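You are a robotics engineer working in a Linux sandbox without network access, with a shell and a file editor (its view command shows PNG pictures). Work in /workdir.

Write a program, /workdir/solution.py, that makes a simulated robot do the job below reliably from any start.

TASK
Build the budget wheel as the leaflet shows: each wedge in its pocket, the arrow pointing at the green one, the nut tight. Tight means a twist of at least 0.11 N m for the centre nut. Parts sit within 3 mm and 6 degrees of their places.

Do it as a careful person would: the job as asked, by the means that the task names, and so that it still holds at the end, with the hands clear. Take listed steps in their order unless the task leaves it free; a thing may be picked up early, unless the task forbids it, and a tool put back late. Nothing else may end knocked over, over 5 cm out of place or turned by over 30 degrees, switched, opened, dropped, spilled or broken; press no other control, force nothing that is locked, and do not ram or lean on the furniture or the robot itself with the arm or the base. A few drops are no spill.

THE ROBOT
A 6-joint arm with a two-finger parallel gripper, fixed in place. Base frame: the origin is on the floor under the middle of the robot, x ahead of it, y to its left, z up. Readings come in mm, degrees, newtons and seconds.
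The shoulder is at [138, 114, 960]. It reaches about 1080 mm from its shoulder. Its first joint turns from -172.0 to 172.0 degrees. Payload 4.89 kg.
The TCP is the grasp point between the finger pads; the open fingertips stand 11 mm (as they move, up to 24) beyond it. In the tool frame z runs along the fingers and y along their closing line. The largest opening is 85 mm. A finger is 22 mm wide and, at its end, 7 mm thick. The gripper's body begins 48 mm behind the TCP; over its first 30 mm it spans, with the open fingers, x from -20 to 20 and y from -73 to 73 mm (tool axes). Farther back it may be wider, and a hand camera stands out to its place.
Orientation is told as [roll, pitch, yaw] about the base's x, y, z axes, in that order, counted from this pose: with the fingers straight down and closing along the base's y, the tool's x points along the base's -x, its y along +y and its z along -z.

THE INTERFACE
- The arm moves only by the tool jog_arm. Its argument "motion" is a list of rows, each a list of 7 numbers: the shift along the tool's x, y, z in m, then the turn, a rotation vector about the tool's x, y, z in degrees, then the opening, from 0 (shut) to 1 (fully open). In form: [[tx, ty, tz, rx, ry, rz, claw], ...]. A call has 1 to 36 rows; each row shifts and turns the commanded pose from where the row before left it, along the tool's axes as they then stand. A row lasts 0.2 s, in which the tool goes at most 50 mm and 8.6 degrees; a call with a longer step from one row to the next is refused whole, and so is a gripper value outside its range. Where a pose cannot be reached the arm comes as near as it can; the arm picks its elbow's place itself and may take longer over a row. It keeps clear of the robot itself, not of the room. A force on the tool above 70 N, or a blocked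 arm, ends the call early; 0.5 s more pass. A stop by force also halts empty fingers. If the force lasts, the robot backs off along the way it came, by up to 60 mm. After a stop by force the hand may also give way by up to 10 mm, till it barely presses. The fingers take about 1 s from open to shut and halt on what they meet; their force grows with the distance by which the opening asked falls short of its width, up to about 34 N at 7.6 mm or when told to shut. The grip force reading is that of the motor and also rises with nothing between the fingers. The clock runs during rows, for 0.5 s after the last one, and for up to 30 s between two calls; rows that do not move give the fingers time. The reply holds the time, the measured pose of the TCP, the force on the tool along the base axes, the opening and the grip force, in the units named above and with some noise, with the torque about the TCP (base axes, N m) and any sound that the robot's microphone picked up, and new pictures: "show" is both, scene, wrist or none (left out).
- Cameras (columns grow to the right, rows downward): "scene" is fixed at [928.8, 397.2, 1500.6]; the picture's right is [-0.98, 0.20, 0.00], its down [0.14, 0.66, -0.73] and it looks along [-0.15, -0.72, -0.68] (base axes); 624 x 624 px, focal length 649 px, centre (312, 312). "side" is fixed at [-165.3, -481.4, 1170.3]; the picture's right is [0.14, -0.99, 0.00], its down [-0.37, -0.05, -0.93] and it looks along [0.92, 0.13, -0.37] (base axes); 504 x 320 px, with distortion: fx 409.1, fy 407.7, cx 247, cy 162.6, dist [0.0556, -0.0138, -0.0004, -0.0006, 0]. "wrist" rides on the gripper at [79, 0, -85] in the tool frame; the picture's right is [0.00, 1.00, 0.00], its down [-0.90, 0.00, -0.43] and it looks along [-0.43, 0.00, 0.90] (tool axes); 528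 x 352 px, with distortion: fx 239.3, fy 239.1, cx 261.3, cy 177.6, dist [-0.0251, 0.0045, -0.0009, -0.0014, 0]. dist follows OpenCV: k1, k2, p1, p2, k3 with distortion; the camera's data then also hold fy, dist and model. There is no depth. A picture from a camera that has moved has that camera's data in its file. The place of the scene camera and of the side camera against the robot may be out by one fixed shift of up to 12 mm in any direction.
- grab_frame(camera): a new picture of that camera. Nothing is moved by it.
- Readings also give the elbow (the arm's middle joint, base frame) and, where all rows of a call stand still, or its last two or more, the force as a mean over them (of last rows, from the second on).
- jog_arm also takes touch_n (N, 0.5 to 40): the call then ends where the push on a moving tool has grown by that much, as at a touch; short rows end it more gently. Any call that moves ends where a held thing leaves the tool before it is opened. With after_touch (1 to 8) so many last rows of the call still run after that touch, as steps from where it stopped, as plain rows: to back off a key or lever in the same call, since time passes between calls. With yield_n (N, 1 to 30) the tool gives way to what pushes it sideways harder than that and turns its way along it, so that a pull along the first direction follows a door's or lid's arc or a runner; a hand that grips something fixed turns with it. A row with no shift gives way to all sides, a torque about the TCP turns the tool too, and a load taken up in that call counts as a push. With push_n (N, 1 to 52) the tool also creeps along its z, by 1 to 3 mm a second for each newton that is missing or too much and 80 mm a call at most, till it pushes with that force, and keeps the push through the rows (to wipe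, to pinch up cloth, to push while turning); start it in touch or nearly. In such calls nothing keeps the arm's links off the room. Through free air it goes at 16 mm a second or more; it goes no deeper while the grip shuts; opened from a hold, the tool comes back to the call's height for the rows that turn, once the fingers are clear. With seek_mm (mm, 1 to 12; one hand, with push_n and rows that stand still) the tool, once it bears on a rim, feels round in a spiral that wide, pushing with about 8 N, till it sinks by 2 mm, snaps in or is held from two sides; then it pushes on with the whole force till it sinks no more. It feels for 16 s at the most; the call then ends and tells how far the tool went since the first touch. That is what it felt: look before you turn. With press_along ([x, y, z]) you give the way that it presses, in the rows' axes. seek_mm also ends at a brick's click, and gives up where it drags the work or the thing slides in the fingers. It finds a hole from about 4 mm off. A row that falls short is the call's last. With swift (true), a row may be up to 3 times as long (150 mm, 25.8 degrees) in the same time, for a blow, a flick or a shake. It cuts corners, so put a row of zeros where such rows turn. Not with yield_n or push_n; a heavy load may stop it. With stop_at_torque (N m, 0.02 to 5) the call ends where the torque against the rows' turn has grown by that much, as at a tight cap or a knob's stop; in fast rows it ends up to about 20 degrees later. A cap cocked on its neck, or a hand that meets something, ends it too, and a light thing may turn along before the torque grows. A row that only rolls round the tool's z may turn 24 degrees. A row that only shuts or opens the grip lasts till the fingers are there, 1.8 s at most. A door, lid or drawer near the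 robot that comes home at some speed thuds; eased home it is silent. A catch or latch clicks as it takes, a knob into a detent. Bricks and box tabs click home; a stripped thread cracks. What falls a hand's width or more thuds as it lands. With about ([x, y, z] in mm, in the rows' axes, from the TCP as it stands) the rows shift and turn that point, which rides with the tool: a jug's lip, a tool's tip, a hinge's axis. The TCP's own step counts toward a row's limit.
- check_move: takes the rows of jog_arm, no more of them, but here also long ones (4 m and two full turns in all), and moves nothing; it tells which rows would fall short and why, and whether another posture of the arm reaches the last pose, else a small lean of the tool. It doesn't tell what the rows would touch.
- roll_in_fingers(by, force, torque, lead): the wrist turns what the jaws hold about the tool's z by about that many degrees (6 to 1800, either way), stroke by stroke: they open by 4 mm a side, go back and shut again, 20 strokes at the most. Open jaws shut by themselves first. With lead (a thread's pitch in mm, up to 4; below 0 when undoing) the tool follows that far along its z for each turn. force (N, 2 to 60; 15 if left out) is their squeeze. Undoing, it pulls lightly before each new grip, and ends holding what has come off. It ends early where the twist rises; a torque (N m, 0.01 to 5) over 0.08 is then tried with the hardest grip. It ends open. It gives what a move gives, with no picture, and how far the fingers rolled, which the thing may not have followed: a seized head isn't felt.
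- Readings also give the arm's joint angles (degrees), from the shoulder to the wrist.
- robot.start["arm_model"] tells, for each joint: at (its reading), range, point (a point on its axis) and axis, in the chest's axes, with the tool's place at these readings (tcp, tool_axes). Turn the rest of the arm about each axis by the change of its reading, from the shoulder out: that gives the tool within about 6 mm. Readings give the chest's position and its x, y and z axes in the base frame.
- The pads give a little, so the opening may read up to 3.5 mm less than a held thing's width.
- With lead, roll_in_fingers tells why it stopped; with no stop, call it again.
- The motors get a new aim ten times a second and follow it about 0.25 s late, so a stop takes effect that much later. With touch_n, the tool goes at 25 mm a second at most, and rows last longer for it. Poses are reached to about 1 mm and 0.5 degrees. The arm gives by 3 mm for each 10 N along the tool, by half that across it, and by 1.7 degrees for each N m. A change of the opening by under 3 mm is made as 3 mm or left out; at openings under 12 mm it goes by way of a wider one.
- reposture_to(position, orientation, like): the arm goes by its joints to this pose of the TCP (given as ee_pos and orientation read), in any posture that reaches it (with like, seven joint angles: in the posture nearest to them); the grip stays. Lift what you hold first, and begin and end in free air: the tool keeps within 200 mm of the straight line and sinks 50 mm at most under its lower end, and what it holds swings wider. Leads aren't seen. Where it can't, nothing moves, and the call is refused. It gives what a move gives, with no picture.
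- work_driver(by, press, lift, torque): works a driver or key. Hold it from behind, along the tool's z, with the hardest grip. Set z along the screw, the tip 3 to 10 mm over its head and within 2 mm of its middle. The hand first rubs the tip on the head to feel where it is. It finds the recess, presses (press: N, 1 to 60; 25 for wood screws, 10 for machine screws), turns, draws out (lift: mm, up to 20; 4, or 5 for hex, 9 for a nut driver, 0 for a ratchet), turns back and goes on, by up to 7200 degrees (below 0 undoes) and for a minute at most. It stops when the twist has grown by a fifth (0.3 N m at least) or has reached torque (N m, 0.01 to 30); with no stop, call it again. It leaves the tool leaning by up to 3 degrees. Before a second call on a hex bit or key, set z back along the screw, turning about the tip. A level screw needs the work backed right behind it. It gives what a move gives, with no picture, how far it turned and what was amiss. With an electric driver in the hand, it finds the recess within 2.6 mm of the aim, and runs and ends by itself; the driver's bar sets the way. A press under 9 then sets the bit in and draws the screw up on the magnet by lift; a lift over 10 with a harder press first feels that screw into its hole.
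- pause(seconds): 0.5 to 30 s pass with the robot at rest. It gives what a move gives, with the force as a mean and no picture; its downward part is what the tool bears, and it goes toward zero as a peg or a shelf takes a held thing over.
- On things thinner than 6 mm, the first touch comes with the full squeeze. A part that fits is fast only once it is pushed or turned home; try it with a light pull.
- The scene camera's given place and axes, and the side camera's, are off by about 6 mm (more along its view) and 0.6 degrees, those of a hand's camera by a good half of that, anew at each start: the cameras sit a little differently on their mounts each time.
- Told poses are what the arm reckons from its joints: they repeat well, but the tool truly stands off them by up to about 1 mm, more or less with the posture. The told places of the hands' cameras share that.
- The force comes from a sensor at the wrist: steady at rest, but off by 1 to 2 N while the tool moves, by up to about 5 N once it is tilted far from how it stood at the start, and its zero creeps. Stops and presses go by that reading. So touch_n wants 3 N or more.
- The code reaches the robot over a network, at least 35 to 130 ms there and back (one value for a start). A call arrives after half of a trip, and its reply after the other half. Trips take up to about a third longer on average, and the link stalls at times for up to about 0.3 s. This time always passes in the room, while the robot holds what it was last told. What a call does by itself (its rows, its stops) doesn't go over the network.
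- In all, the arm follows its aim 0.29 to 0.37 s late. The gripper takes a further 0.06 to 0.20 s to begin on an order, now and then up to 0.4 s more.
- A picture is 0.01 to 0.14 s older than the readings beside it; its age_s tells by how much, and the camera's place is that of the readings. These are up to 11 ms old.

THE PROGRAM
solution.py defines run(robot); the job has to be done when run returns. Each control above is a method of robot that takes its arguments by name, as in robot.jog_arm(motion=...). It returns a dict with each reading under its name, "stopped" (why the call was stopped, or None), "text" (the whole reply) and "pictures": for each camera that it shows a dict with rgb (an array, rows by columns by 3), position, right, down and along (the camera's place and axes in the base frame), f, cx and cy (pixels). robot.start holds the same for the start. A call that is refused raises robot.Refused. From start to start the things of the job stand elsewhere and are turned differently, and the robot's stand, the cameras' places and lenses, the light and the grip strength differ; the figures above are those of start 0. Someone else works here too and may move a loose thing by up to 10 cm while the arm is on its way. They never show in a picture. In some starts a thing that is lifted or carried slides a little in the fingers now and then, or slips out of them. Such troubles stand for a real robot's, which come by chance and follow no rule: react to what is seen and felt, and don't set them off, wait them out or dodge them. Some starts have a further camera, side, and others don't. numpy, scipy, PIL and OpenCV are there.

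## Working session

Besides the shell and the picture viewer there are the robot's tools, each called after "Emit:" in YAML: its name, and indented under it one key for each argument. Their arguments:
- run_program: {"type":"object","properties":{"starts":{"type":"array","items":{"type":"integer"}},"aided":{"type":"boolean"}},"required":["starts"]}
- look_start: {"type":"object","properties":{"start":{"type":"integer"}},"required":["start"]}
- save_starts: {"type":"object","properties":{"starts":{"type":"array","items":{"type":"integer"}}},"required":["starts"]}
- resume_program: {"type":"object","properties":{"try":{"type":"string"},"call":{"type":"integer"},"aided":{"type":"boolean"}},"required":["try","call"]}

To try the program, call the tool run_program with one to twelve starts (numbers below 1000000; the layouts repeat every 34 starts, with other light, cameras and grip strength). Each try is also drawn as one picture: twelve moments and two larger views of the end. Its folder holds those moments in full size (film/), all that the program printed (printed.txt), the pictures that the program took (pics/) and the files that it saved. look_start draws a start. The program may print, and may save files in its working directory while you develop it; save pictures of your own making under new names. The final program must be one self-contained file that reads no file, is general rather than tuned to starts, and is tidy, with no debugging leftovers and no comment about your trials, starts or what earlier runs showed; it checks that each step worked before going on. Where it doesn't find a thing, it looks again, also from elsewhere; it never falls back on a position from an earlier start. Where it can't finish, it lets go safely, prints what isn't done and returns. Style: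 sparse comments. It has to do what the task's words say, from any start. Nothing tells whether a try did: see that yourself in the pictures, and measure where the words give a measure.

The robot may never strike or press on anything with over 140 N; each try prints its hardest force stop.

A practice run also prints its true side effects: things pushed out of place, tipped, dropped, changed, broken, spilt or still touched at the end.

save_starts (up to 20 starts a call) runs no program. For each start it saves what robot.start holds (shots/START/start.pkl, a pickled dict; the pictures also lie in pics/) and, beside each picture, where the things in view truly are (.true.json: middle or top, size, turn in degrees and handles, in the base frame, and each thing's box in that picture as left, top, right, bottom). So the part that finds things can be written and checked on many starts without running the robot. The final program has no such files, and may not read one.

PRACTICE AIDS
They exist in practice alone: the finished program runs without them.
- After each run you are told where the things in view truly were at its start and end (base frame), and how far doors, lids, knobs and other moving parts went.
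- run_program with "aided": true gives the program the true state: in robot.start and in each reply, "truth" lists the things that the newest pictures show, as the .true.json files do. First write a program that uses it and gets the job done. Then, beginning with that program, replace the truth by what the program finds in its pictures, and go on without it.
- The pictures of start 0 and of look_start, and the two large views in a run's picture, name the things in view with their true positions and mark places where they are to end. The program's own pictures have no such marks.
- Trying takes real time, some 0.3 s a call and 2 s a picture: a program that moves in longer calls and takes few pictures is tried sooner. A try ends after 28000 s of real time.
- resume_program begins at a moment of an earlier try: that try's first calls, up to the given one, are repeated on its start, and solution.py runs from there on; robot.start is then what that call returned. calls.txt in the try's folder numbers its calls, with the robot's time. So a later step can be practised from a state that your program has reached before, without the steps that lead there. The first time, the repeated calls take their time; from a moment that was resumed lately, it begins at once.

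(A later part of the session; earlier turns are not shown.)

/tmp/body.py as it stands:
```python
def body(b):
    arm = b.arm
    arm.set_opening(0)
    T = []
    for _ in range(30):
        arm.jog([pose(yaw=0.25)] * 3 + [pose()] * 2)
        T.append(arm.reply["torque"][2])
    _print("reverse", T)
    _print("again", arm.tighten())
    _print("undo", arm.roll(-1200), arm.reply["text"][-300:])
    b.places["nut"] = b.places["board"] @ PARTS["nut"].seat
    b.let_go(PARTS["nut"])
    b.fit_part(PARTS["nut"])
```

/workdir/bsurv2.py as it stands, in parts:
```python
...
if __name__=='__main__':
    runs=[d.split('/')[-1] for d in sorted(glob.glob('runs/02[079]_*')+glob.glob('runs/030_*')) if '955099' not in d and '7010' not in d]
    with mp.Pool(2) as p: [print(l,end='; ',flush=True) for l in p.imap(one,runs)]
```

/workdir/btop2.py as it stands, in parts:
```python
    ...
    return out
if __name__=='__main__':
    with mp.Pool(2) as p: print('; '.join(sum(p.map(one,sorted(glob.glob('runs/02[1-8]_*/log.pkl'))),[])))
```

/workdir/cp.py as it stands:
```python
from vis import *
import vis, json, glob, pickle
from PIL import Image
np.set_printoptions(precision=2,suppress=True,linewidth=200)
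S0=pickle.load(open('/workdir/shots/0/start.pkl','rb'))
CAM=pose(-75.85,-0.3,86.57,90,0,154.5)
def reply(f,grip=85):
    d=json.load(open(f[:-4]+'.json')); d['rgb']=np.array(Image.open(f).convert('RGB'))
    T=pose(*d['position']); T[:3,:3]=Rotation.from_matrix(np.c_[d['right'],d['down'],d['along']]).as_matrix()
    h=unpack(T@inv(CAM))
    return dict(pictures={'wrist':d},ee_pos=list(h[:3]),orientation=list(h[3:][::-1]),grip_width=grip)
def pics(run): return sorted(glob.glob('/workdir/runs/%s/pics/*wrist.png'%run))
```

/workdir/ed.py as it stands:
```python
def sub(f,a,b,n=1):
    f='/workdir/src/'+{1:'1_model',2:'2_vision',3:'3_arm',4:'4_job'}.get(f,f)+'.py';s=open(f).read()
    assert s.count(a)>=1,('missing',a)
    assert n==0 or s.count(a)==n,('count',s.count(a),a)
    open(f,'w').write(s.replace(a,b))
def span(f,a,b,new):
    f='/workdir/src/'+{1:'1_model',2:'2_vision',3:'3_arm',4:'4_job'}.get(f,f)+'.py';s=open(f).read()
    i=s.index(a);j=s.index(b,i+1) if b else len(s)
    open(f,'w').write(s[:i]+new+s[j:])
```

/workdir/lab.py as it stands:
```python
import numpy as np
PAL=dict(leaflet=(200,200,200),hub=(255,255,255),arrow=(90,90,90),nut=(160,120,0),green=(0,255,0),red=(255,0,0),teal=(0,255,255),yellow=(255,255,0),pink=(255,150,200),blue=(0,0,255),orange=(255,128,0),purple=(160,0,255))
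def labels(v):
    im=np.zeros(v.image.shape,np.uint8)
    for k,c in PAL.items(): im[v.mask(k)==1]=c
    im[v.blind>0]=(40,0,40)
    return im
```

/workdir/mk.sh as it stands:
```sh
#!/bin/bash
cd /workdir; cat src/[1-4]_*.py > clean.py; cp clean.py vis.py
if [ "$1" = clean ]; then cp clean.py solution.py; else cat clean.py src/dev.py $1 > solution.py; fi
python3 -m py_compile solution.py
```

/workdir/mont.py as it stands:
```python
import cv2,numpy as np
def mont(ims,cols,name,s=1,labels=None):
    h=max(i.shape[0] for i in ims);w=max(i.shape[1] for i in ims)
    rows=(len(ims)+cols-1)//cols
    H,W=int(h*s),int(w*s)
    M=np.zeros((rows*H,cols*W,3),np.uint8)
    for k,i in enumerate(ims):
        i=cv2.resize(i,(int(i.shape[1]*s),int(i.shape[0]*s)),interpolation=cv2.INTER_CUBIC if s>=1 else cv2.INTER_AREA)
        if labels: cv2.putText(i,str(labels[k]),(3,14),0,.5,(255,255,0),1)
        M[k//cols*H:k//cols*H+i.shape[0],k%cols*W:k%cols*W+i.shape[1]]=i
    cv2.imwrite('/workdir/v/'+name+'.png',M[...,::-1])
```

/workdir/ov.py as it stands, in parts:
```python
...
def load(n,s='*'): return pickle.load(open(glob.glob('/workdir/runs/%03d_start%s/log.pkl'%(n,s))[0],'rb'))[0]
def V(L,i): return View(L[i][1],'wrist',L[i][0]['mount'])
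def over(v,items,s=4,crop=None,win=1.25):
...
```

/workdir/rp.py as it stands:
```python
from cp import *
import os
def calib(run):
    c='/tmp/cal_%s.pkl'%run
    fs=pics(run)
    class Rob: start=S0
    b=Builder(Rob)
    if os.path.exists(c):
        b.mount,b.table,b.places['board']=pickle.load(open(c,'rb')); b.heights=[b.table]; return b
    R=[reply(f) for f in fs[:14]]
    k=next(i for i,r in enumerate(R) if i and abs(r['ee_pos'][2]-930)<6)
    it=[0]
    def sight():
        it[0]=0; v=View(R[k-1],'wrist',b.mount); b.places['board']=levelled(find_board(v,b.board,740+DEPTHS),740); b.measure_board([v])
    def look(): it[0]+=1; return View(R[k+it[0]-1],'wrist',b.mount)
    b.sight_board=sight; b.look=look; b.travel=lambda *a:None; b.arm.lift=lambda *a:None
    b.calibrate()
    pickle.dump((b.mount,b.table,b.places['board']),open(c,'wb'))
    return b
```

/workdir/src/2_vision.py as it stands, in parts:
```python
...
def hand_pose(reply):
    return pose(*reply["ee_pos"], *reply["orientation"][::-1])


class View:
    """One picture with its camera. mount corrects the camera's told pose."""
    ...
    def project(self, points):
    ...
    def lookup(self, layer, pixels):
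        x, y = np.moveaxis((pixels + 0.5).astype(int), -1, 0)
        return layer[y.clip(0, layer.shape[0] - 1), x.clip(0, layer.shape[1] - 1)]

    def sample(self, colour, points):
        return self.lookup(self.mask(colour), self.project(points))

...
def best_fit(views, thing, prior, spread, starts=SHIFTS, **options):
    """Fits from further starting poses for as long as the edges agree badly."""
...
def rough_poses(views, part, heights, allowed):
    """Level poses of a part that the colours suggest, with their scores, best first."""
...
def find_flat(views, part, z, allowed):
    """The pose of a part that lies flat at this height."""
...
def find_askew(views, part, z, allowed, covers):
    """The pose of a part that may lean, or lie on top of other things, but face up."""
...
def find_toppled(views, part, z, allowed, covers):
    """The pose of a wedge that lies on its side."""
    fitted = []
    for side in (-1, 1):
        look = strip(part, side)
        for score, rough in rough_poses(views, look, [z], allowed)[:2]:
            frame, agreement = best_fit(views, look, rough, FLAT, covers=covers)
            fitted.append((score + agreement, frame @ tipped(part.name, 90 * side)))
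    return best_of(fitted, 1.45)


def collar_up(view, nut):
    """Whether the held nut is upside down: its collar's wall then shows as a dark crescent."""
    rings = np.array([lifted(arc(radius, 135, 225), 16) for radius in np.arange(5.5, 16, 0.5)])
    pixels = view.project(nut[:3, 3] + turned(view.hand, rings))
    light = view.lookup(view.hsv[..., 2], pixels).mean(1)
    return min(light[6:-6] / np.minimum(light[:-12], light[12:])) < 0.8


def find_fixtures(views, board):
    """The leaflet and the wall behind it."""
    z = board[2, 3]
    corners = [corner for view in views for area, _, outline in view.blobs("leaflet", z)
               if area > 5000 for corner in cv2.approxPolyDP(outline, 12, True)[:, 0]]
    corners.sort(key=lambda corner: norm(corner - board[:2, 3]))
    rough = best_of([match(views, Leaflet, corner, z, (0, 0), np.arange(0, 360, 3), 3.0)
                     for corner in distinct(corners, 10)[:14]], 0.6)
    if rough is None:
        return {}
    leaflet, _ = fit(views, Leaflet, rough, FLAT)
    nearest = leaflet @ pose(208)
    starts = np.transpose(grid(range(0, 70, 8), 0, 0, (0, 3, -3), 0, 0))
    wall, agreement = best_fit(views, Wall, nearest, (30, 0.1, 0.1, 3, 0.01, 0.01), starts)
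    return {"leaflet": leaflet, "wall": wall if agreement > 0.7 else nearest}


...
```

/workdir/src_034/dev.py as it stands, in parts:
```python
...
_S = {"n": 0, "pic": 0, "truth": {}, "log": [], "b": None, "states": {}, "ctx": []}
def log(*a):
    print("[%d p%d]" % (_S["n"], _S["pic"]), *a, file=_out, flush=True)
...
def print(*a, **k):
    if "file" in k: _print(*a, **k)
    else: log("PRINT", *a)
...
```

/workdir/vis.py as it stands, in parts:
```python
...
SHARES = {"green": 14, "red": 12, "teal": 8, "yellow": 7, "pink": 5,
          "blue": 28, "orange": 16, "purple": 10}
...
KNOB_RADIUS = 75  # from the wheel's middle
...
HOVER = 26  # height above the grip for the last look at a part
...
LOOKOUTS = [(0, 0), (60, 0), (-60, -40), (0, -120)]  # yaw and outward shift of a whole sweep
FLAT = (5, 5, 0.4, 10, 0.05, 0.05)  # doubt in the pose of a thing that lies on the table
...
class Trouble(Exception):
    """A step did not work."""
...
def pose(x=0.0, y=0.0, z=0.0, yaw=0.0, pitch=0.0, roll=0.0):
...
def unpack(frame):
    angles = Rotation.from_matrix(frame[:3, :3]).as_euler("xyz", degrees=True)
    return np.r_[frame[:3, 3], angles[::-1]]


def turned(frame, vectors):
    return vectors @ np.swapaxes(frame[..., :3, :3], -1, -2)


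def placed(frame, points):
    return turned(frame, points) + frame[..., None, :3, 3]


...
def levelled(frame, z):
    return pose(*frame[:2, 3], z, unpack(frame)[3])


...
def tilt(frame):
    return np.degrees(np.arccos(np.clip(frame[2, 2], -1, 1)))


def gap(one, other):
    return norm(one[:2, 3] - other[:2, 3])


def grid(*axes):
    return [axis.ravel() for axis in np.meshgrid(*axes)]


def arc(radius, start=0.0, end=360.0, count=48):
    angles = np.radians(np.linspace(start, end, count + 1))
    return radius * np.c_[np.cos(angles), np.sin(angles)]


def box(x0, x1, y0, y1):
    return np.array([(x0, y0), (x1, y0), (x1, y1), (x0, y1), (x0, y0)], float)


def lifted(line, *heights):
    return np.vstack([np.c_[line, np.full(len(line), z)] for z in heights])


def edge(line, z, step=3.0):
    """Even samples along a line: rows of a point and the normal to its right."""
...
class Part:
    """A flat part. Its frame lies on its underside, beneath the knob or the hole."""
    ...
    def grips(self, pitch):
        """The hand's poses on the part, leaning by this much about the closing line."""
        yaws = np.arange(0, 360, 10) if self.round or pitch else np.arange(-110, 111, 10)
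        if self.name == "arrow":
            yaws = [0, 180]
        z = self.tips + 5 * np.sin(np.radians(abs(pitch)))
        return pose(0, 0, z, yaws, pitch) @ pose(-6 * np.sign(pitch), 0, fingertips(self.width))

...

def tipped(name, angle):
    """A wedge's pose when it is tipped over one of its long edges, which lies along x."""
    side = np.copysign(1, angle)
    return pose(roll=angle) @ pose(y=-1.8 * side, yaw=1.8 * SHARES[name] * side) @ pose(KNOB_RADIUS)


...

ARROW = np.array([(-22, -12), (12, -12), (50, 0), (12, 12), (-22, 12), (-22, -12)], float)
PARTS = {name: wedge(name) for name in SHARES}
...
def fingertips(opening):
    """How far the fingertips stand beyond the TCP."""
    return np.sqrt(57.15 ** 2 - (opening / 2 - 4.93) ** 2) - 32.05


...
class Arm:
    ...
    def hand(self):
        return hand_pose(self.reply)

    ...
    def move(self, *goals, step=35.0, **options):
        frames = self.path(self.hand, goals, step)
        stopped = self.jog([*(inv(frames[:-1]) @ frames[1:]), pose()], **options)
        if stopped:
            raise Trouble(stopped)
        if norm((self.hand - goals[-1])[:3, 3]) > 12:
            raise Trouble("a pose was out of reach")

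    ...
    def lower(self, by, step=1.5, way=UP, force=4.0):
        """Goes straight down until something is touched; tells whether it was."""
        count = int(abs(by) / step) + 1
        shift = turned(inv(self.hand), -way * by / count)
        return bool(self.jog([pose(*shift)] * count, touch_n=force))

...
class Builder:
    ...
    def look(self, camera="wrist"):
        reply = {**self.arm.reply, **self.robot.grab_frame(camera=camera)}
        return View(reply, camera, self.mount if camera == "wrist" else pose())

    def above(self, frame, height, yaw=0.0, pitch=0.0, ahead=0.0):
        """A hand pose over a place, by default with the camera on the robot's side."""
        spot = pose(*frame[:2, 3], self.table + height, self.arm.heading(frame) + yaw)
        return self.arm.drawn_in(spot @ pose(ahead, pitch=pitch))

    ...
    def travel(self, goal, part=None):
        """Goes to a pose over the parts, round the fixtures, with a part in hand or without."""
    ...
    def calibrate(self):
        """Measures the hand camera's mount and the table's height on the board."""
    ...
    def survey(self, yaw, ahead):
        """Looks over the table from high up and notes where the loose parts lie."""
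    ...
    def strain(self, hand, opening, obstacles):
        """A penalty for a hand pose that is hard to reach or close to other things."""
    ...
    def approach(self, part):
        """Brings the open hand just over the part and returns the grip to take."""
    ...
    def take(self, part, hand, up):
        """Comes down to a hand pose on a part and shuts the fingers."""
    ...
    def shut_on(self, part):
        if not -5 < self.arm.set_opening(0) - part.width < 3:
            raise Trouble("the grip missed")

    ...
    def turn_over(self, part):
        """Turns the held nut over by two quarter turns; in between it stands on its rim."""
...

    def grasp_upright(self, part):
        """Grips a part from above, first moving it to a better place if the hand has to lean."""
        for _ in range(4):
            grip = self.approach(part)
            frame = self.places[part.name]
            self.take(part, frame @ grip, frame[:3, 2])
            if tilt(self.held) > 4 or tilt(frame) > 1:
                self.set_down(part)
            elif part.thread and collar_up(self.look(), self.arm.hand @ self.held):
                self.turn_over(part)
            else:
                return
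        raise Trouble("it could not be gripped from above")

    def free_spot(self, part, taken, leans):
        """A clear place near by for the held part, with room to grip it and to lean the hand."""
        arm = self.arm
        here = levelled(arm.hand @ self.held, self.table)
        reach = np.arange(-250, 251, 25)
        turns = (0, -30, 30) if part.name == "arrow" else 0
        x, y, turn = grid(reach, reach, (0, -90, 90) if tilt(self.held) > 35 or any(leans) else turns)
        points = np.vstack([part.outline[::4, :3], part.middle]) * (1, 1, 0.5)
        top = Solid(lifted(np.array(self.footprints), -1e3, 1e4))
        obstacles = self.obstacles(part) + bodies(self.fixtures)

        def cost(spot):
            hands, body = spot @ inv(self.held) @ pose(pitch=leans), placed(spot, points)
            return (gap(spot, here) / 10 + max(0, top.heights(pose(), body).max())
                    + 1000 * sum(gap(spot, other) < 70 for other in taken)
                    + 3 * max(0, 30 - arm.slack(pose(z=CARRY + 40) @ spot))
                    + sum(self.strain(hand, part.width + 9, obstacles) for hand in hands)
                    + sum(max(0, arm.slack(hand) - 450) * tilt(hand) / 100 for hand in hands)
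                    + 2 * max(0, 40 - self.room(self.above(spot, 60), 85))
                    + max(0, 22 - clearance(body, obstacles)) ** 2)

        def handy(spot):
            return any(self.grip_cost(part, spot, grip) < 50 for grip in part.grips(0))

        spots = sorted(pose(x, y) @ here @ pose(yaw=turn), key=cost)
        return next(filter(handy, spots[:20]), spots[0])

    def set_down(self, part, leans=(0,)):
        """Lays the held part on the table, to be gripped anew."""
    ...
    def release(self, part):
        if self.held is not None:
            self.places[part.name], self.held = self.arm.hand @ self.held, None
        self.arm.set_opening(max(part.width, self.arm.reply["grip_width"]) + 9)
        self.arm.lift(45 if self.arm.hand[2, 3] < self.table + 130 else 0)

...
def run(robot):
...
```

View /workdir/v/a.png

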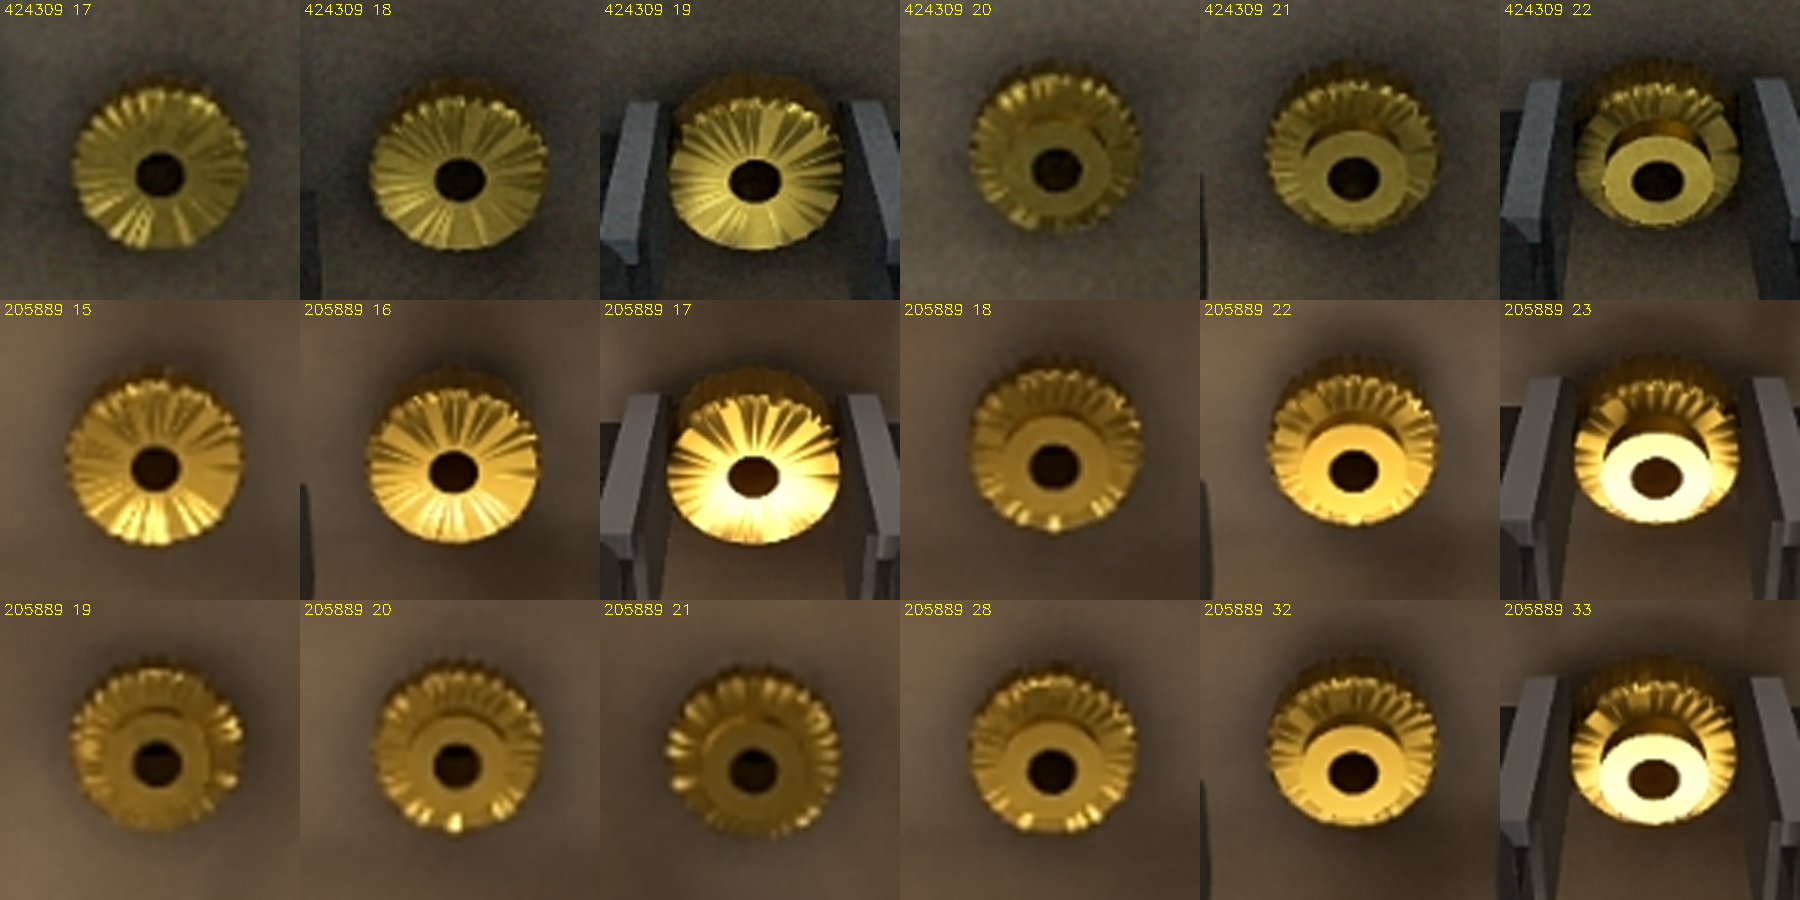

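```bash
cd /workdir && cat > bcollar.py <<'EOF'
from rp import *
import ov
import multiprocessing as mp
def dip(view,nut):
    def light(frames, *ring):
        pixels = view.project(placed(frames, lifted(arc(*ring), 16)))
        return view.lookup(view.image[..., 1], pixels).mean(-1)
    reach = np.arange(-7, 7.1, 0.5)
    spots = pose(*nut[:3, 3], unpack(view.hand)[3]) @ pose(*grid(reach, reach))
    hole = spots[np.argmax(light(spots, 5.2) / (light(spots, 3.2)+30))]
    return light(hole, 10.5, 135, 225) / light(hole, 7.5, 135, 225), gap(hole,nut)
def one(run):
    try: b=calib(run)
    except Exception as e: return ''
    fs=pics(run); out=[]; part=PARTS['nut']
    for f in fs[-7:]:
        r=reply(f,29); z=r['ee_pos'][2]
        if not (830<z<852 or 792<z<798) or abs(r['orientation'][1])>4: continue
        v=View(reply(f,29 if z>830 else 44),'wrist',b.mount)
        e=v.hand@inv(part.grips(0)[0]) if z>830 else levelled(v.hand,b.table)
        if np.nanmean(v.sample('nut',placed(e,lifted(arc(9,count=12),16))))<.3: continue
        d,g=dip(v,e)
        out.append(('h' if z>830 else 'c')+'%.2f'%d+('(%.0f)'%g if g>2 else ''))
    return run[9:]+' '+' '.join(out)
if __name__=='__main__':
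    for s,idx in ((424309,(19,22,25)),(205889,(17,23,33))):
        L=ov.load(35,s)
        for i in idx:
            v=ov.V(L,i); print(s,i,dip(v,v.hand@L[i][0]['held']))
    runs=[d.split('/')[-1] for d in sorted(glob.glob('runs/02[079]_*')+glob.glob('runs/03[04]_*')) if '955099' not in d]
    with mp.Pool(2) as p: print('; '.join(p.map(one,runs)))
EOF
./py bcollar.py
```

```text
424309 19 (np.float32(0.8430564), np.float64(0.5))
424309 22 (np.float32(0.29883426), np.float64(4.031128874149261))
424309 25 (np.float32(0.8410553), np.float64(0.0))
205889 17 (np.float32(0.7585576), np.float64(0.5000000000000155))
205889 23 (np.float32(0.16622522), np.float64(3.9999999999999725))
205889 33 (np.float32(0.17622273), np.float64(3.9999999999999853))
11236 c0.82 h0.76 h0.76; 20417 c1.06 h0.89 h0.92; 31562 c0.89 h0.85 h0.86; 3400 c0.81 h0.81 h0.81; 45879 c0.85 h0.84 h0.84; 5104 c0.83 h0.85 h0.84; 60331 c0.87 h0.87 h0.87; ; 77148 c0.86 h0.77 h0.78; 9023 c0.90 h0.83 h0.81; 103979 c0.89 h0.86 h0.86; 182156 c0.87 h0.78 h0.78; 243166 ; 256620 c0.87 h0.88 h0.85; 279794 c0.86 h0.80 h0.79; 323603 c0.81 h0.75 h0.75; 535893 c0.85 h0.78 h0.80; 597611 c0.85 h0.78 h0.78; 789919 c0.94 h0.78 h0.78; 790465 c0.81 h0.77 h0.77; 950865 c0.30 h0.21 h0.21; 107942 c0.85 h0.81 h0.82; 243166 c0.92 h0.77 h0.79; 249333 c0.84 h0.84 h0.82; 286759 c0.86 h0.78 h0.78; 287482 c0.96 h0.83 c0.91 h0.80; 335366 c0.96 h0.86 h0.87; 342049 c0.81 h0.79 h0.78; 424309 c0.93 h0.86 h0.88; 451419 c1.04 h0.88 h0.89; 702775 c1.03 h0.77 h0.76; 857194 c0.86 h0.83 h0.83 h0.85; 963896 c0.88 h0.83 h0.83; 118903 c0.92 h0.83 h0.83; 157083 c0.89 h0.82 h0.81; 268450 c0.94 h0.86 h0.86; 287482 c0.90 h0.84 h0.84; 330168 c0.83 h0.81 h0.81; 481726 c0.94 h0.81 h0.81; 512844 ; 640271 c1.00 h0.77 h0.75; 73519 c0.81 h0.79 h0.79; 799116 c0.82 h0.80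 h0.80; 826594 c0.89 h0.86 h0.85; 905337 c0.77 h0.79 h0.79; 139464 c0.93 h0.80 h0.80; 205889 c0.83 h0.80 h0.81; 28457 c1.02 h0.80 h0.81; 391208 c0.93 h0.90 h0.90; 481726 c0.93 h0.81 h0.81; ; 556021 c0.82 h0.78 h0.78; 60331 c0.37 h0.22 h0.21; 664013 c1.05 h0.86 h0.86; 748130 c0.88 h0.80 h0.80; 872945 c0.81 h0.80 h0.78; 913572 c0.85 h0.83 h0.79
```

```bash
cd /workdir && ./py - <<EOF
from ov import *
import glob,json
print(sorted(glob.glob('runs/035_start205889/pics/1[2-9]*_wrist.png')))
print(open('runs/035_start205889/calls.txt').read()[-600:])
EOF
cat res.py; cat ed.py
```

```text
['runs/035_start205889/pics/121_wrist.png', 'runs/035_start205889/pics/123_wrist.png', 'runs/035_start205889/pics/125_wrist.png', 'runs/035_start205889/pics/127_wrist.png', 'runs/035_start205889/pics/131_wrist.png', 'runs/035_start205889/pics/136_wrist.png']
 jog_arm
93 238.9 s jog_arm
94 240.5 s jog_arm
95 242.1 s jog_arm
96 245.5 s jog_arm
97 245.6 s grab_frame
98 249.8 s jog_arm
99 249.9 s grab_frame
100 253.3 s jog_arm
101 253.4 s grab_frame
102 256.8 s jog_arm
103 256.9 s grab_frame
104 270.2 s jog_arm
105 273.2 s jog_arm
106 273.2 s grab_frame
107 275.2 s jog_arm
108 276.5 s jog_arm
109 279.1 s jog_arm
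110 280.9 s jog_arm
111 280.9 s grab_frame
112 290.1 s jog_arm
113 294.1 s jog_arm
114 300.4 s jog_arm
115 301.9 s jog_arm
116 303.5 s jog_arm
117 306.1 s jog_arm
118 308.0 s jog_arm
119 309.2 s jog_arm
120 310.9 s jog_arm
121 315.3 s jog_arm

# usage: python3 res.py run call body.py  -> builds solution.py that restores the state and runs body(b)
import sys,pickle,glob,base64,os
run,call,body=sys.argv[1],int(sys.argv[2]),sys.argv[3]
st=pickle.load(open(glob.glob('/workdir/runs/%s/log.pkl'%run)[0],'rb'))[1]
st=st[call]
open('/tmp/extra.py','w').write('\nimport base64\n'+open(body).read()+'\ndef _main(robot):\n    _S["n"]=%d\n    body(_load(robot, pickle.loads(base64.b64decode(%r))))\n'%(call,base64.b64encode(pickle.dumps(st))))
os.system('/workdir/mk.sh /tmp/extra.py')
def sub(f,a,b,n=1):
    f='/workdir/src/'+{1:'1_model',2:'2_vision',3:'3_arm',4:'4_job'}.get(f,f)+'.py';s=open(f).read()
    assert s.count(a)>=1,('missing',a)
    assert n==0 or s.count(a)==n,('count',s.count(a),a)
    open(f,'w').write(s.replace(a,b))
def span(f,a,b,new):
    f='/workdir/src/'+{1:'1_model',2:'2_vision',3:'3_arm',4:'4_job'}.get(f,f)+'.py';s=open(f).read()
    i=s.index(a);j=s.index(b,i+1) if b else len(s)
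    open(f,'w').write(s[:i]+new+s[j:])
```

```bash
cd /workdir && ./py - <<'EOF'
from ed import *
span(2,"def collar_up(","def find_fixtures(",'''def find_upturned(view, nut):
    """The held nut's pose if it is upside down: its collar's wall then shows as a dark crescent."""
    def light(frames, *ring):
        pixels = view.project(placed(frames, lifted(arc(*ring), PARTS["nut"].thickness)))
        return view.lookup(view.image[..., 1], pixels).mean(-1)

    reach = np.arange(-7, 7.1, 0.5)
    spots = pose(*nut[:3, 3], unpack(view.hand)[3]) @ pose(*grid(reach, reach))
    hole = spots[np.argmax(light(spots, 5.2) / (light(spots, 3.2) + 30))]
    return hole if light(hole, 10.5, 135, 225) < 0.53 * light(hole, 7.5, 135, 225) else None


''')
span(4,"    def grasp_upright(","    def free_spot(",'''    def grasp_upright(self, part):
        """Grips a part from above, first laying it down anew if it or the hand has to lean."""
        for _ in range(4):
            grip = self.approach(part)
            frame = self.places[part.name]
            self.take(part, frame @ grip, frame[:3, 2])
            if tilt(self.held) > 4 or tilt(frame) > 1:
                self.set_down(part)
                continue
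            upturned = find_upturned(self.look(), frame) if part.name == "nut" else None
            if upturned is None:
                return
            self.held = inv(self.arm.hand) @ upturned
            self.turn_over(part)
        raise Trouble("it could not be gripped from above")

''')
sub(4,'''        turns = (0, -30, 30) if part.name == "arrow" else 0
        x, y, turn = grid(reach, reach, (0, -90, 90) if tilt(self.held) > 35 or any(leans) else turns)
''','''        leaning = tilt(self.held) > 35 or any(leans)
        turns = (0, -90, 90) if leaning else (0, -30, 30) if part.name == "arrow" else 0
        x, y, turn = grid(reach, reach, turns)
''')
EOF
cat > sab4.py <<'EOF'

def _quarter(self, part):
    arm = self.arm
    self.set_down(part, leans=(55, -35))
    lies = levelled(arm.hand, self.table) @ pose(z=(16, 14.6, 0), pitch=(180, 90, 0))
    grips = pose(z=(12, 7.5), pitch=(-125, -35)) @ pose((-8, 2), 0, fingertips(part.width))
    arm.move(pose(z=HOVER) @ lies[0] @ grips[0])
    start, end = pose(z=3) @ lies[0] @ grips[0], lies[1] @ grips[0]
    arm.move(pose(z=2) @ start, step=5, touch_n=12)
    arm.lower(arm.hand[2, 3] - start[2, 3])
    self.shut_on(part)
    arm.move(pose(z=HOVER) @ start, pose(z=HOVER) @ end, step=10)
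    arm.lower(HOVER + 3, step=3)
    self.release(part)
def _main(robot):
    b = Builder(robot); b.calibrate(); b.survey(*LOOKOUTS[0])
    part = PARTS["nut"]
    b.grasp_upright(part)
    _quarter(b, part)
    log("NOTE", _S["truth"]["centre nut"])
    b.arm.opening = 85
    for yaw in range(-140, 141, 35):
        hands = [b.above(b.places["nut"], 140, ahead=ahead) @ pose(yaw=yaw) for ahead in (0, -50, -100)]
        b.travel(min(hands, key=lambda hand: b.strain(hand, 85, []))); b.look()
    log("NOTE", _S["truth"]["centre nut"])
    b.survey(*LOOKOUTS[0])
EOF
./mk.sh sab4.py
```

```text
(no output)
```

Emit:
run_program:
  starts: [424309,11236,451419,73519]
  aided: true

```text
start 424309: the program ran to its end; ended at 189 s after 87 calls; force stops 0; side effects: none; picture: runs/036_start424309/film.png
truly, at the start (base frame, mm): round budget board middle [663.0, -256.0, 772.0], turned -145.0 degrees; blue wedge middle [596.0, -664.0, 757.0], turned -141.0 degrees; orange wedge middle [827.0, -135.0, 757.0], turned 37.0 degrees; purple wedge middle [494.0, -382.0, 757.0], turned -139.0 degrees; green wedge middle [410.0, -549.0, 757.0], turned 110.0 degrees; red wedge middle [888.0, -27.0, 757.0], turned 64.0 degrees; teal wedge middle [728.0, -426.0, 757.0], turned 44.0 degrees; yellow wedge middle [758.0, -59.0, 757.0], turned 53.0 degrees; pink wedge middle [385.0, -433.0, 757.0], turned 35.0 degrees; hub disc middle [831.0, 51.0, 745.0], turned 56.0 degrees; pointer arrow middle [530.0, -518.0, 745.0], turned 18.0 degrees; centre nut middle [808.0, -475.0, 748.0], turned -57.0 degrees
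truly, at the end (base frame, mm): round budget board middle [663.0, -256.0, 772.0], turned -145.0 degrees; blue wedge middle [596.0, -664.0, 757.0], turned -141.0 degrees; orange wedge middle [827.0, -135.0, 757.0], turned 37.0 degrees; purple wedge middle [494.0, -382.0, 757.0], turned -139.0 degrees; green wedge middle [410.0, -549.0, 757.0], turned 110.0 degrees; red wedge middle [888.0, -27.0, 757.0], turned 64.0 degrees; teal wedge middle [728.0, -426.0, 757.0], turned 44.0 degrees; yellow wedge middle [758.0, -59.0, 757.0], turned 53.0 degrees; pink wedge middle [385.0, -433.0, 757.0], turned 35.0 degrees; hub disc middle [831.0, 51.0, 745.0], turned 56.0 degrees; pointer arrow middle [530.0, -518.0, 745.0], turned 18.0 degrees; centre nut middle [653.0, -435.0, 755.0], turned 140.0 degrees

start 11236: the program ran to its end; ended at 179 s after 89 calls; force stops 0; side effects: none; picture: runs/036_start11236/film.png
truly, at the start (base frame, mm): round budget board middle [636.0, -424.0, 772.0], turned -135.0 degrees; blue wedge middle [511.0, -751.0, 757.0], turned -129.0 degrees; orange wedge middle [858.0, -191.0, 757.0], turned -84.0 degrees; purple wedge middle [410.0, -434.0, 757.0], turned -153.0 degrees; green wedge middle [410.0, -636.0, 757.0], turned 70.0 degrees; red wedge middle [764.0, -104.0, 757.0], turned 119.0 degrees; teal wedge middle [576.0, -646.0, 757.0], turned 169.0 degrees; yellow wedge middle [737.0, -229.0, 757.0], turned -59.0 degrees; pink wedge middle [336.0, -588.0, 757.0], turned 41.0 degrees; hub disc middle [959.0, -86.0, 745.0], turned 72.0 degrees; pointer arrow middle [475.0, -546.0, 745.0], turned 153.0 degrees; centre nut middle [702.0, -645.0, 748.0], turned -116.0 degrees
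truly, at the end (base frame, mm): round budget board middle [636.0, -424.0, 772.0], turned -135.0 degrees; blue wedge middle [511.0, -751.0, 757.0], turned -129.0 degrees; orange wedge middle [858.0, -191.0, 757.0], turned -84.0 degrees; purple wedge middle [410.0, -434.0, 757.0], turned -153.0 degrees; green wedge middle [410.0, -636.0, 757.0], turned 70.0 degrees; red wedge middle [764.0, -104.0, 757.0], turned 119.0 degrees; teal wedge middle [576.0, -647.0, 757.0], turned 169.0 degrees; yellow wedge middle [737.0, -229.0, 757.0], turned -59.0 degrees; pink wedge middle [336.0, -588.0, 757.0], turned 41.0 degrees; hub disc middle [959.0, -86.0, 745.0], turned 72.0 degrees; pointer arrow middle [475.0, -546.0, 745.0], turned 153.0 degrees; centre nut middle [643.0, -579.0, 755.0], turned 130.0 degrees; wheel leaflet middle [1000.0, -314.0, 873.0], turned -135.0 degrees
truly, parts that move: third window handle turns from 0 (shut) to 90 (open) degrees: 0 at the start, 0 to 0 on the way, 0 at the end

start 451419: the program ran to its end; ended at 187 s after 88 calls; force stops 0; side effects: none; picture: runs/036_start451419/film.png
truly, at the start (base frame, mm): round budget board middle [670.0, -334.0, 772.0], turned 39.0 degrees; blue wedge middle [602.0, -668.0, 757.0], turned -65.0 degrees; orange wedge middle [846.0, -172.0, 757.0], turned 47.0 degrees; purple wedge middle [434.0, -410.0, 757.0], turned -137.0 degrees; green wedge middle [456.0, -564.0, 757.0], turned -133.0 degrees; red wedge middle [776.0, -34.0, 757.0], turned 46.0 degrees; teal wedge middle [560.0, -499.0, 757.0], turned -133.0 degrees; yellow wedge middle [716.0, -120.0, 757.0], turned -69.0 degrees; pink wedge middle [373.0, -505.0, 757.0], turned -128.0 degrees; hub disc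 middle [907.0, -59.0, 745.0], turned -157.0 degrees; pointer arrow middle [522.0, -454.0, 745.0], turned 48.0 degrees; centre nut middle [688.0, -563.0, 748.0], turned -48.0 degrees
truly, at the end (base frame, mm): round budget board middle [670.0, -334.0, 772.0], turned 39.0 degrees; blue wedge middle [602.0, -668.0, 757.0], turned -65.0 degrees; orange wedge middle [846.0, -172.0, 757.0], turned 47.0 degrees; purple wedge middle [434.0, -410.0, 757.0], turned -137.0 degrees; green wedge middle [456.0, -564.0, 757.0], turned -133.0 degrees; red wedge middle [776.0, -34.0, 757.0], turned 46.0 degrees; teal wedge middle [560.0, -499.0, 757.0], turned -133.0 degrees; yellow wedge middle [716.0, -120.0, 757.0], turned -69.0 degrees; pink wedge middle [373.0, -505.0, 757.0], turned -128.0 degrees; hub disc middle [907.0, -59.0, 745.0], turned -157.0 degrees; pointer arrow middle [522.0, -454.0, 745.0], turned 48.0 degrees; centre nut middle [633.0, -547.0, 754.0], turned -50.0 degrees; wheel leaflet middle [1035.0, -208.0, 873.0], turned -135.0 degrees
truly, parts that move: third window handle turns from 0 (shut) to 90 (open) degrees: 0 at the start, 0 to 0 on the way, 0 at the end

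start 73519: the program ran to its end; ended at 178 s after 88 calls; force stops 0; side effects: none; picture: runs/036_start73519/film.png
truly, at the start (base frame, mm): round budget board middle [552.0, -317.0, 772.0], turned -135.0 degrees; blue wedge middle [555.0, -621.0, 757.0], turned 45.0 degrees; orange wedge middle [736.0, -194.0, 757.0], turned 42.0 degrees; purple wedge middle [374.0, -371.0, 757.0], turned 160.0 degrees; green wedge middle [384.0, -570.0, 757.0], turned 86.0 degrees; red wedge middle [747.0, -10.0, 757.0], turned 78.0 degrees; teal wedge middle [585.0, -502.0, 757.0], turned -140.0 degrees; yellow wedge middle [619.0, -114.0, 757.0], turned -175.0 degrees; pink wedge middle [235.0, -479.0, 757.0], turned 54.0 degrees; hub disc middle [897.0, -36.0, 745.0], turned 152.0 degrees; pointer arrow middle [465.0, -463.0, 745.0], turned 35.0 degrees; centre nut middle [706.0, -492.0, 748.0], turned -26.0 degrees
truly, at the end (base frame, mm): round budget board middle [552.0, -317.0, 772.0], turned -135.0 degrees; blue wedge middle [555.0, -621.0, 757.0], turned 45.0 degrees; orange wedge middle [736.0, -194.0, 757.0], turned 42.0 degrees; purple wedge middle [374.0, -371.0, 757.0], turned 160.0 degrees; green wedge middle [384.0, -570.0, 757.0], turned 86.0 degrees; red wedge middle [747.0, -10.0, 757.0], turned 78.0 degrees; teal wedge middle [585.0, -503.0, 757.0], turned -140.0 degrees; yellow wedge middle [619.0, -114.0, 757.0], turned -175.0 degrees; pink wedge middle [235.0, -479.0, 757.0], turned 54.0 degrees; hub disc middle [897.0, -36.0, 745.0], turned 152.0 degrees; pointer arrow middle [465.0, -463.0, 745.0], turned 35.0 degrees; centre nut middle [650.0, -455.0, 755.0], turned -50.0 degrees
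truly, parts that move: third window handle turns from 0 (shut) to 90 (open) degrees: 0 at the start, 0 to 0 on the way, 0 at the end
```

```bash
cd /workdir && grep -h NOTE runs/036*/out.txt | cut -c1-140; ./py - <<'EOF'
from ed import *
span(1,"def tipped(","ARROW = np",'''def tipped(part, angle):
    """A part's pose when it is tipped over a long edge or its rim, which lies along x."""
    side = np.copysign(1, angle)
    if part.round:
        return pose(roll=angle) @ pose(y=side * part.outline[:, 1].max())
    flat = pose(y=-1.8 * side, yaw=1.8 * SHARES[part.name] * side) @ pose(KNOB_RADIUS)
    return pose(roll=angle) @ flat


def strip(part, side):
    """A part on its side as it looks from above: a strip with its knob or collar beside it."""
    lie = tipped(part, 90 * side)
    low, radius, root, end = (5, 9, 4, 0) if part.round else (0, 7, 16, 34)
    x, _, z = placed(lie, part.outline[:, :3]).T
    upper = turned(lie, part.outline[:, 3:])[:, 2] > -0.1
    outline = box(x.min(), x.max(), *sorted([-side * low, -side * part.thickness]))
    look = Part(part.name, outline, part.thickness, part.width, part.tips, part.seat, part.entry)
    look.solids = []
    look.outline[:, 2] = np.interp(look.outline[:, 0], *zip(*sorted(zip(x[upper], z[upper]))))
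    stem = box(lie[0, 3] - radius, lie[0, 3] + radius, -root * side, -end * side)[1:]
    look.details = edge(stem[::side * np.sign(root - end)], lie[2, 3], 1.5)
    return look


''')
sub(2,"tipped(part.name, 90 * side)","tipped(part, 90 * side)")
sub(2,'"""The pose of a wedge that lies on its side."""','"""The pose of a wedge that lies on its side, or of the nut on its rim."""')
sub(4,"tipped(part.name,","tipped(part,",0)
EOF
./mk.sh; cat > brim.py <<'EOF'
from ov import *
import sys
def toppled(views, part, z, allowed, covers=()):
    fitted = []
    for side in (-1, 1):
        look = strip(part, side)
        for score, rough in rough_poses(views, look, [z], allowed)[:2]:
            frame, agreement = best_fit(views, look, rough, FLAT, covers=covers)
            fitted.append((score + agreement, score, agreement, frame @ tipped(part, 90 * side), look, frame))
    return sorted(fitted,key=lambda a:-a[0])
part=PARTS['nut']; ims=[]
if __name__=='__main__':
  for s in (424309, 11236, 451419, 73519):
    L=load(36,s); n=len(L)-14
    for k in range(5):
        vs=[V(L,n+k+j) for j in (0,2,4)]
        t=[t for t in L[n][1]['truth'] if t['name']=='centre nut'][0]
        al=lambda p: norm(p-np.array(t['centre'][:2]))<170
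        F=toppled(vs,part,L[n][0]['table'],al)
        f=F[0][3]
        ask=find_askew(vs,part,L[n][0]['table'],al,())
        print(s,k,np.array([a[0] for a in F]),np.array(F[0][1:3]),(f@pose(z=8))[:3,3]-t['centre'],round(np.degrees(np.arctan2(f[1,2],f[0,2]))),t['yaw'],'askew',None if ask is None else unpack(ask))
        if k in (0,3):
            for v in vs: ims.append(over(v,[F[0][4:]],5,(60,60)))
    vs=[V(L,i) for i in range(len(L)-5,len(L))]
    g=find_flat(vs,part,L[n][0]['table'],lambda p: norm(p-np.array(t['centre'][:2]))<400); print('survey',None if g is None else unpack(g)[:3]-t['centre'])
  mont(ims,6,'a')
  L=load(35,205889)
  for i in (19,24,29):
    t=[t for t in L[i][1]['truth'] if t['name']=='centre nut'][0]
    print('flipped',np.array([a[:3] for a in toppled([V(L,i+j) for j in range(3)],part,L[i][0]['table'],lambda p: norm(p-np.array(t['centre'][:2]))<170)])[0])
EOF
time ./py brim.py
```

```text
[61 p17] NOTE {'name': 'centre nut', 'centre': [643.0, -579.0, 755.0], 'size': [30.0, 30.0, 16.0], 'yaw': 130.0, 'tilt': 90, 'foot_top_z': [
[79 p26] NOTE {'name': 'centre nut', 'centre': [643.0, -579.0, 755.0], 'size': [30.0, 30.0, 16.0], 'yaw': 130.0, 'tilt': 90, 'foot_top_z': [
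[59 p17] NOTE {'name': 'centre nut', 'centre': [653.0, -435.0, 755.0], 'size': [30.0, 30.0, 16.0], 'yaw': 140.0, 'tilt': 90, 'foot_top_z': [
[77 p26] NOTE {'name': 'centre nut', 'centre': [653.0, -435.0, 755.0], 'size': [30.0, 30.0, 16.0], 'yaw': 140.0, 'tilt': 90, 'foot_top_z': [
[60 p17] NOTE {'name': 'centre nut', 'centre': [633.0, -547.0, 754.0], 'size': [30.0, 30.0, 16.0], 'yaw': -50.0, 'tilt': 90, 'foot_top_z': [
[78 p26] NOTE {'name': 'centre nut', 'centre': [633.0, -547.0, 754.0], 'size': [30.0, 30.0, 16.0], 'yaw': -50.0, 'tilt': 90, 'foot_top_z': [
[60 p17] NOTE {'name': 'centre nut', 'centre': [650.0, -455.0, 755.0], 'size': [30.0, 30.0, 16.0], 'yaw': -50.0, 'tilt': 90, 'foot_top_z': [
[78 p26] NOTE {'name': 'centre nut', 'centre': [650.0, -455.0, 755.0], 'size': [30.0, 30.0, 16.0], 'yaw': -50.0, 'tilt': 90, 'foot_top_z': [
424309 0 [1.18 1.11 0.82 0.78] [0.52 0.67] [ 4.3  -2.76  0.25] 87 140.0 askew [ 657.14 -432.58  740.97   -0.      0.      0.  ]
424309 1 [1.22 1.16 1.12 1.1 ] [0.51 0.71] [ 4.53 -2.01 -0.04] 92 140.0 askew [ 656.87 -431.89  745.78   -0.      0.      0.  ]
424309 2 [1.25 1.23 1.13 1.13] [0.52 0.73] [3.07 0.77 0.24] -94 140.0 askew [ 657.2  -433.46  740.97   -0.      0.      0.  ]
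424309 3 [1.18 1.17 1.12 1.1 ] [0.51 0.67] [ 3.51  0.24 -0.  ] -96 140.0 askew None
424309 4 [1.13 1.12 1.12 1.04] [0.5  0.63] [ 3.48 -2.65  0.2 ] 86 140.0 askew None
survey [  3.05   1.84 -13.79]
11236 0 [0.95 0.89 0.79 0.76] [0.4  0.55] [ 3.73 -3.1  -1.19] 85 130.0 askew [ 646.73 -576.11  739.53    0.      0.      0.  ]
11236 1 [1.04 1.01 0.67 0.56] [0.45 0.59] [ 4.19 -3.56 -1.09] 85 130.0 askew [ 647.   -575.89  739.53   -0.      0.      0.  ]
11236 2 [1.08 1.03 1.01 0.99] [0.44 0.63] [ 5.96 -3.7  -1.26] 90 130.0 askew [ 646.35 -576.17  739.53   -0.      0.      0.  ]
11236 3 [1.09 0.99 0.98 0.97] [0.47 0.63] [ 2.15 -2.46 -1.29] 77 130.0 askew None
11236 4 [1.02 1.01 0.98 0.97] [0.45 0.57] [ 5.49 -4.01 -1.2 ] 80 130.0 askew None
survey [  4.02   0.28 -15.56]
451419 0 [0.97 0.93] [0.41 0.56] [ 3.71 -3.82  0.75] 84 -50.0 askew [ 635.88 -544.49  740.28    0.      0.      0.  ]
451419 1 [1.1  1.03] [0.47 0.63] [ 1.08 -1.8   0.59] 81 -50.0 askew [ 636.17 -543.85  745.32   -0.     -0.     -0.  ]
451419 2 [1.05 1.01 1.   0.98] [0.41 0.64] [ 1.8  -1.84  0.43] 84 -50.0 askew None
451419 3 [1.01 1.01 1.   0.96] [0.43 0.58] [0.77 0.27 0.34] -93 -50.0 askew None
451419 4 [0.98 0.91] [0.4  0.59] [ 0.19 -0.53  0.53] -96 -50.0 askew None
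survey [  4.02   2.65 -13.46]
73519 0 [0.96 0.96 0.93 0.92] [0.42 0.54] [ 3.56 -3.57 -0.38] 91 -50.0 askew None
73519 1 [1.03 1.02 0.98 0.96] [0.48 0.55] [ 1.59 -2.87 -0.46] 86 -50.0 askew None
73519 2 [1.04 1.02 1.   0.99] [0.47 0.56] [ 1.01 -3.72 -0.49] 85 -50.0 askew None
73519 3 [1.01 1.   1.   0.99] [0.47 0.54] [ 3.25 -2.61 -0.78] 86 -50.0 askew None
73519 4 [1.03 1.02 1.   0.97] [0.46 0.56] [ 1.38 -3.57 -0.52] 83 -50.0 askew None
survey [  2.51  -3.43 -15.24]
flipped [0.99 0.41 0.59]
flipped [0.98 0.4  0.58]
flipped [1.02 0.42 0.6 ]
real	4m29.372s
user	4m28.581s
sys	0m0.661s
```

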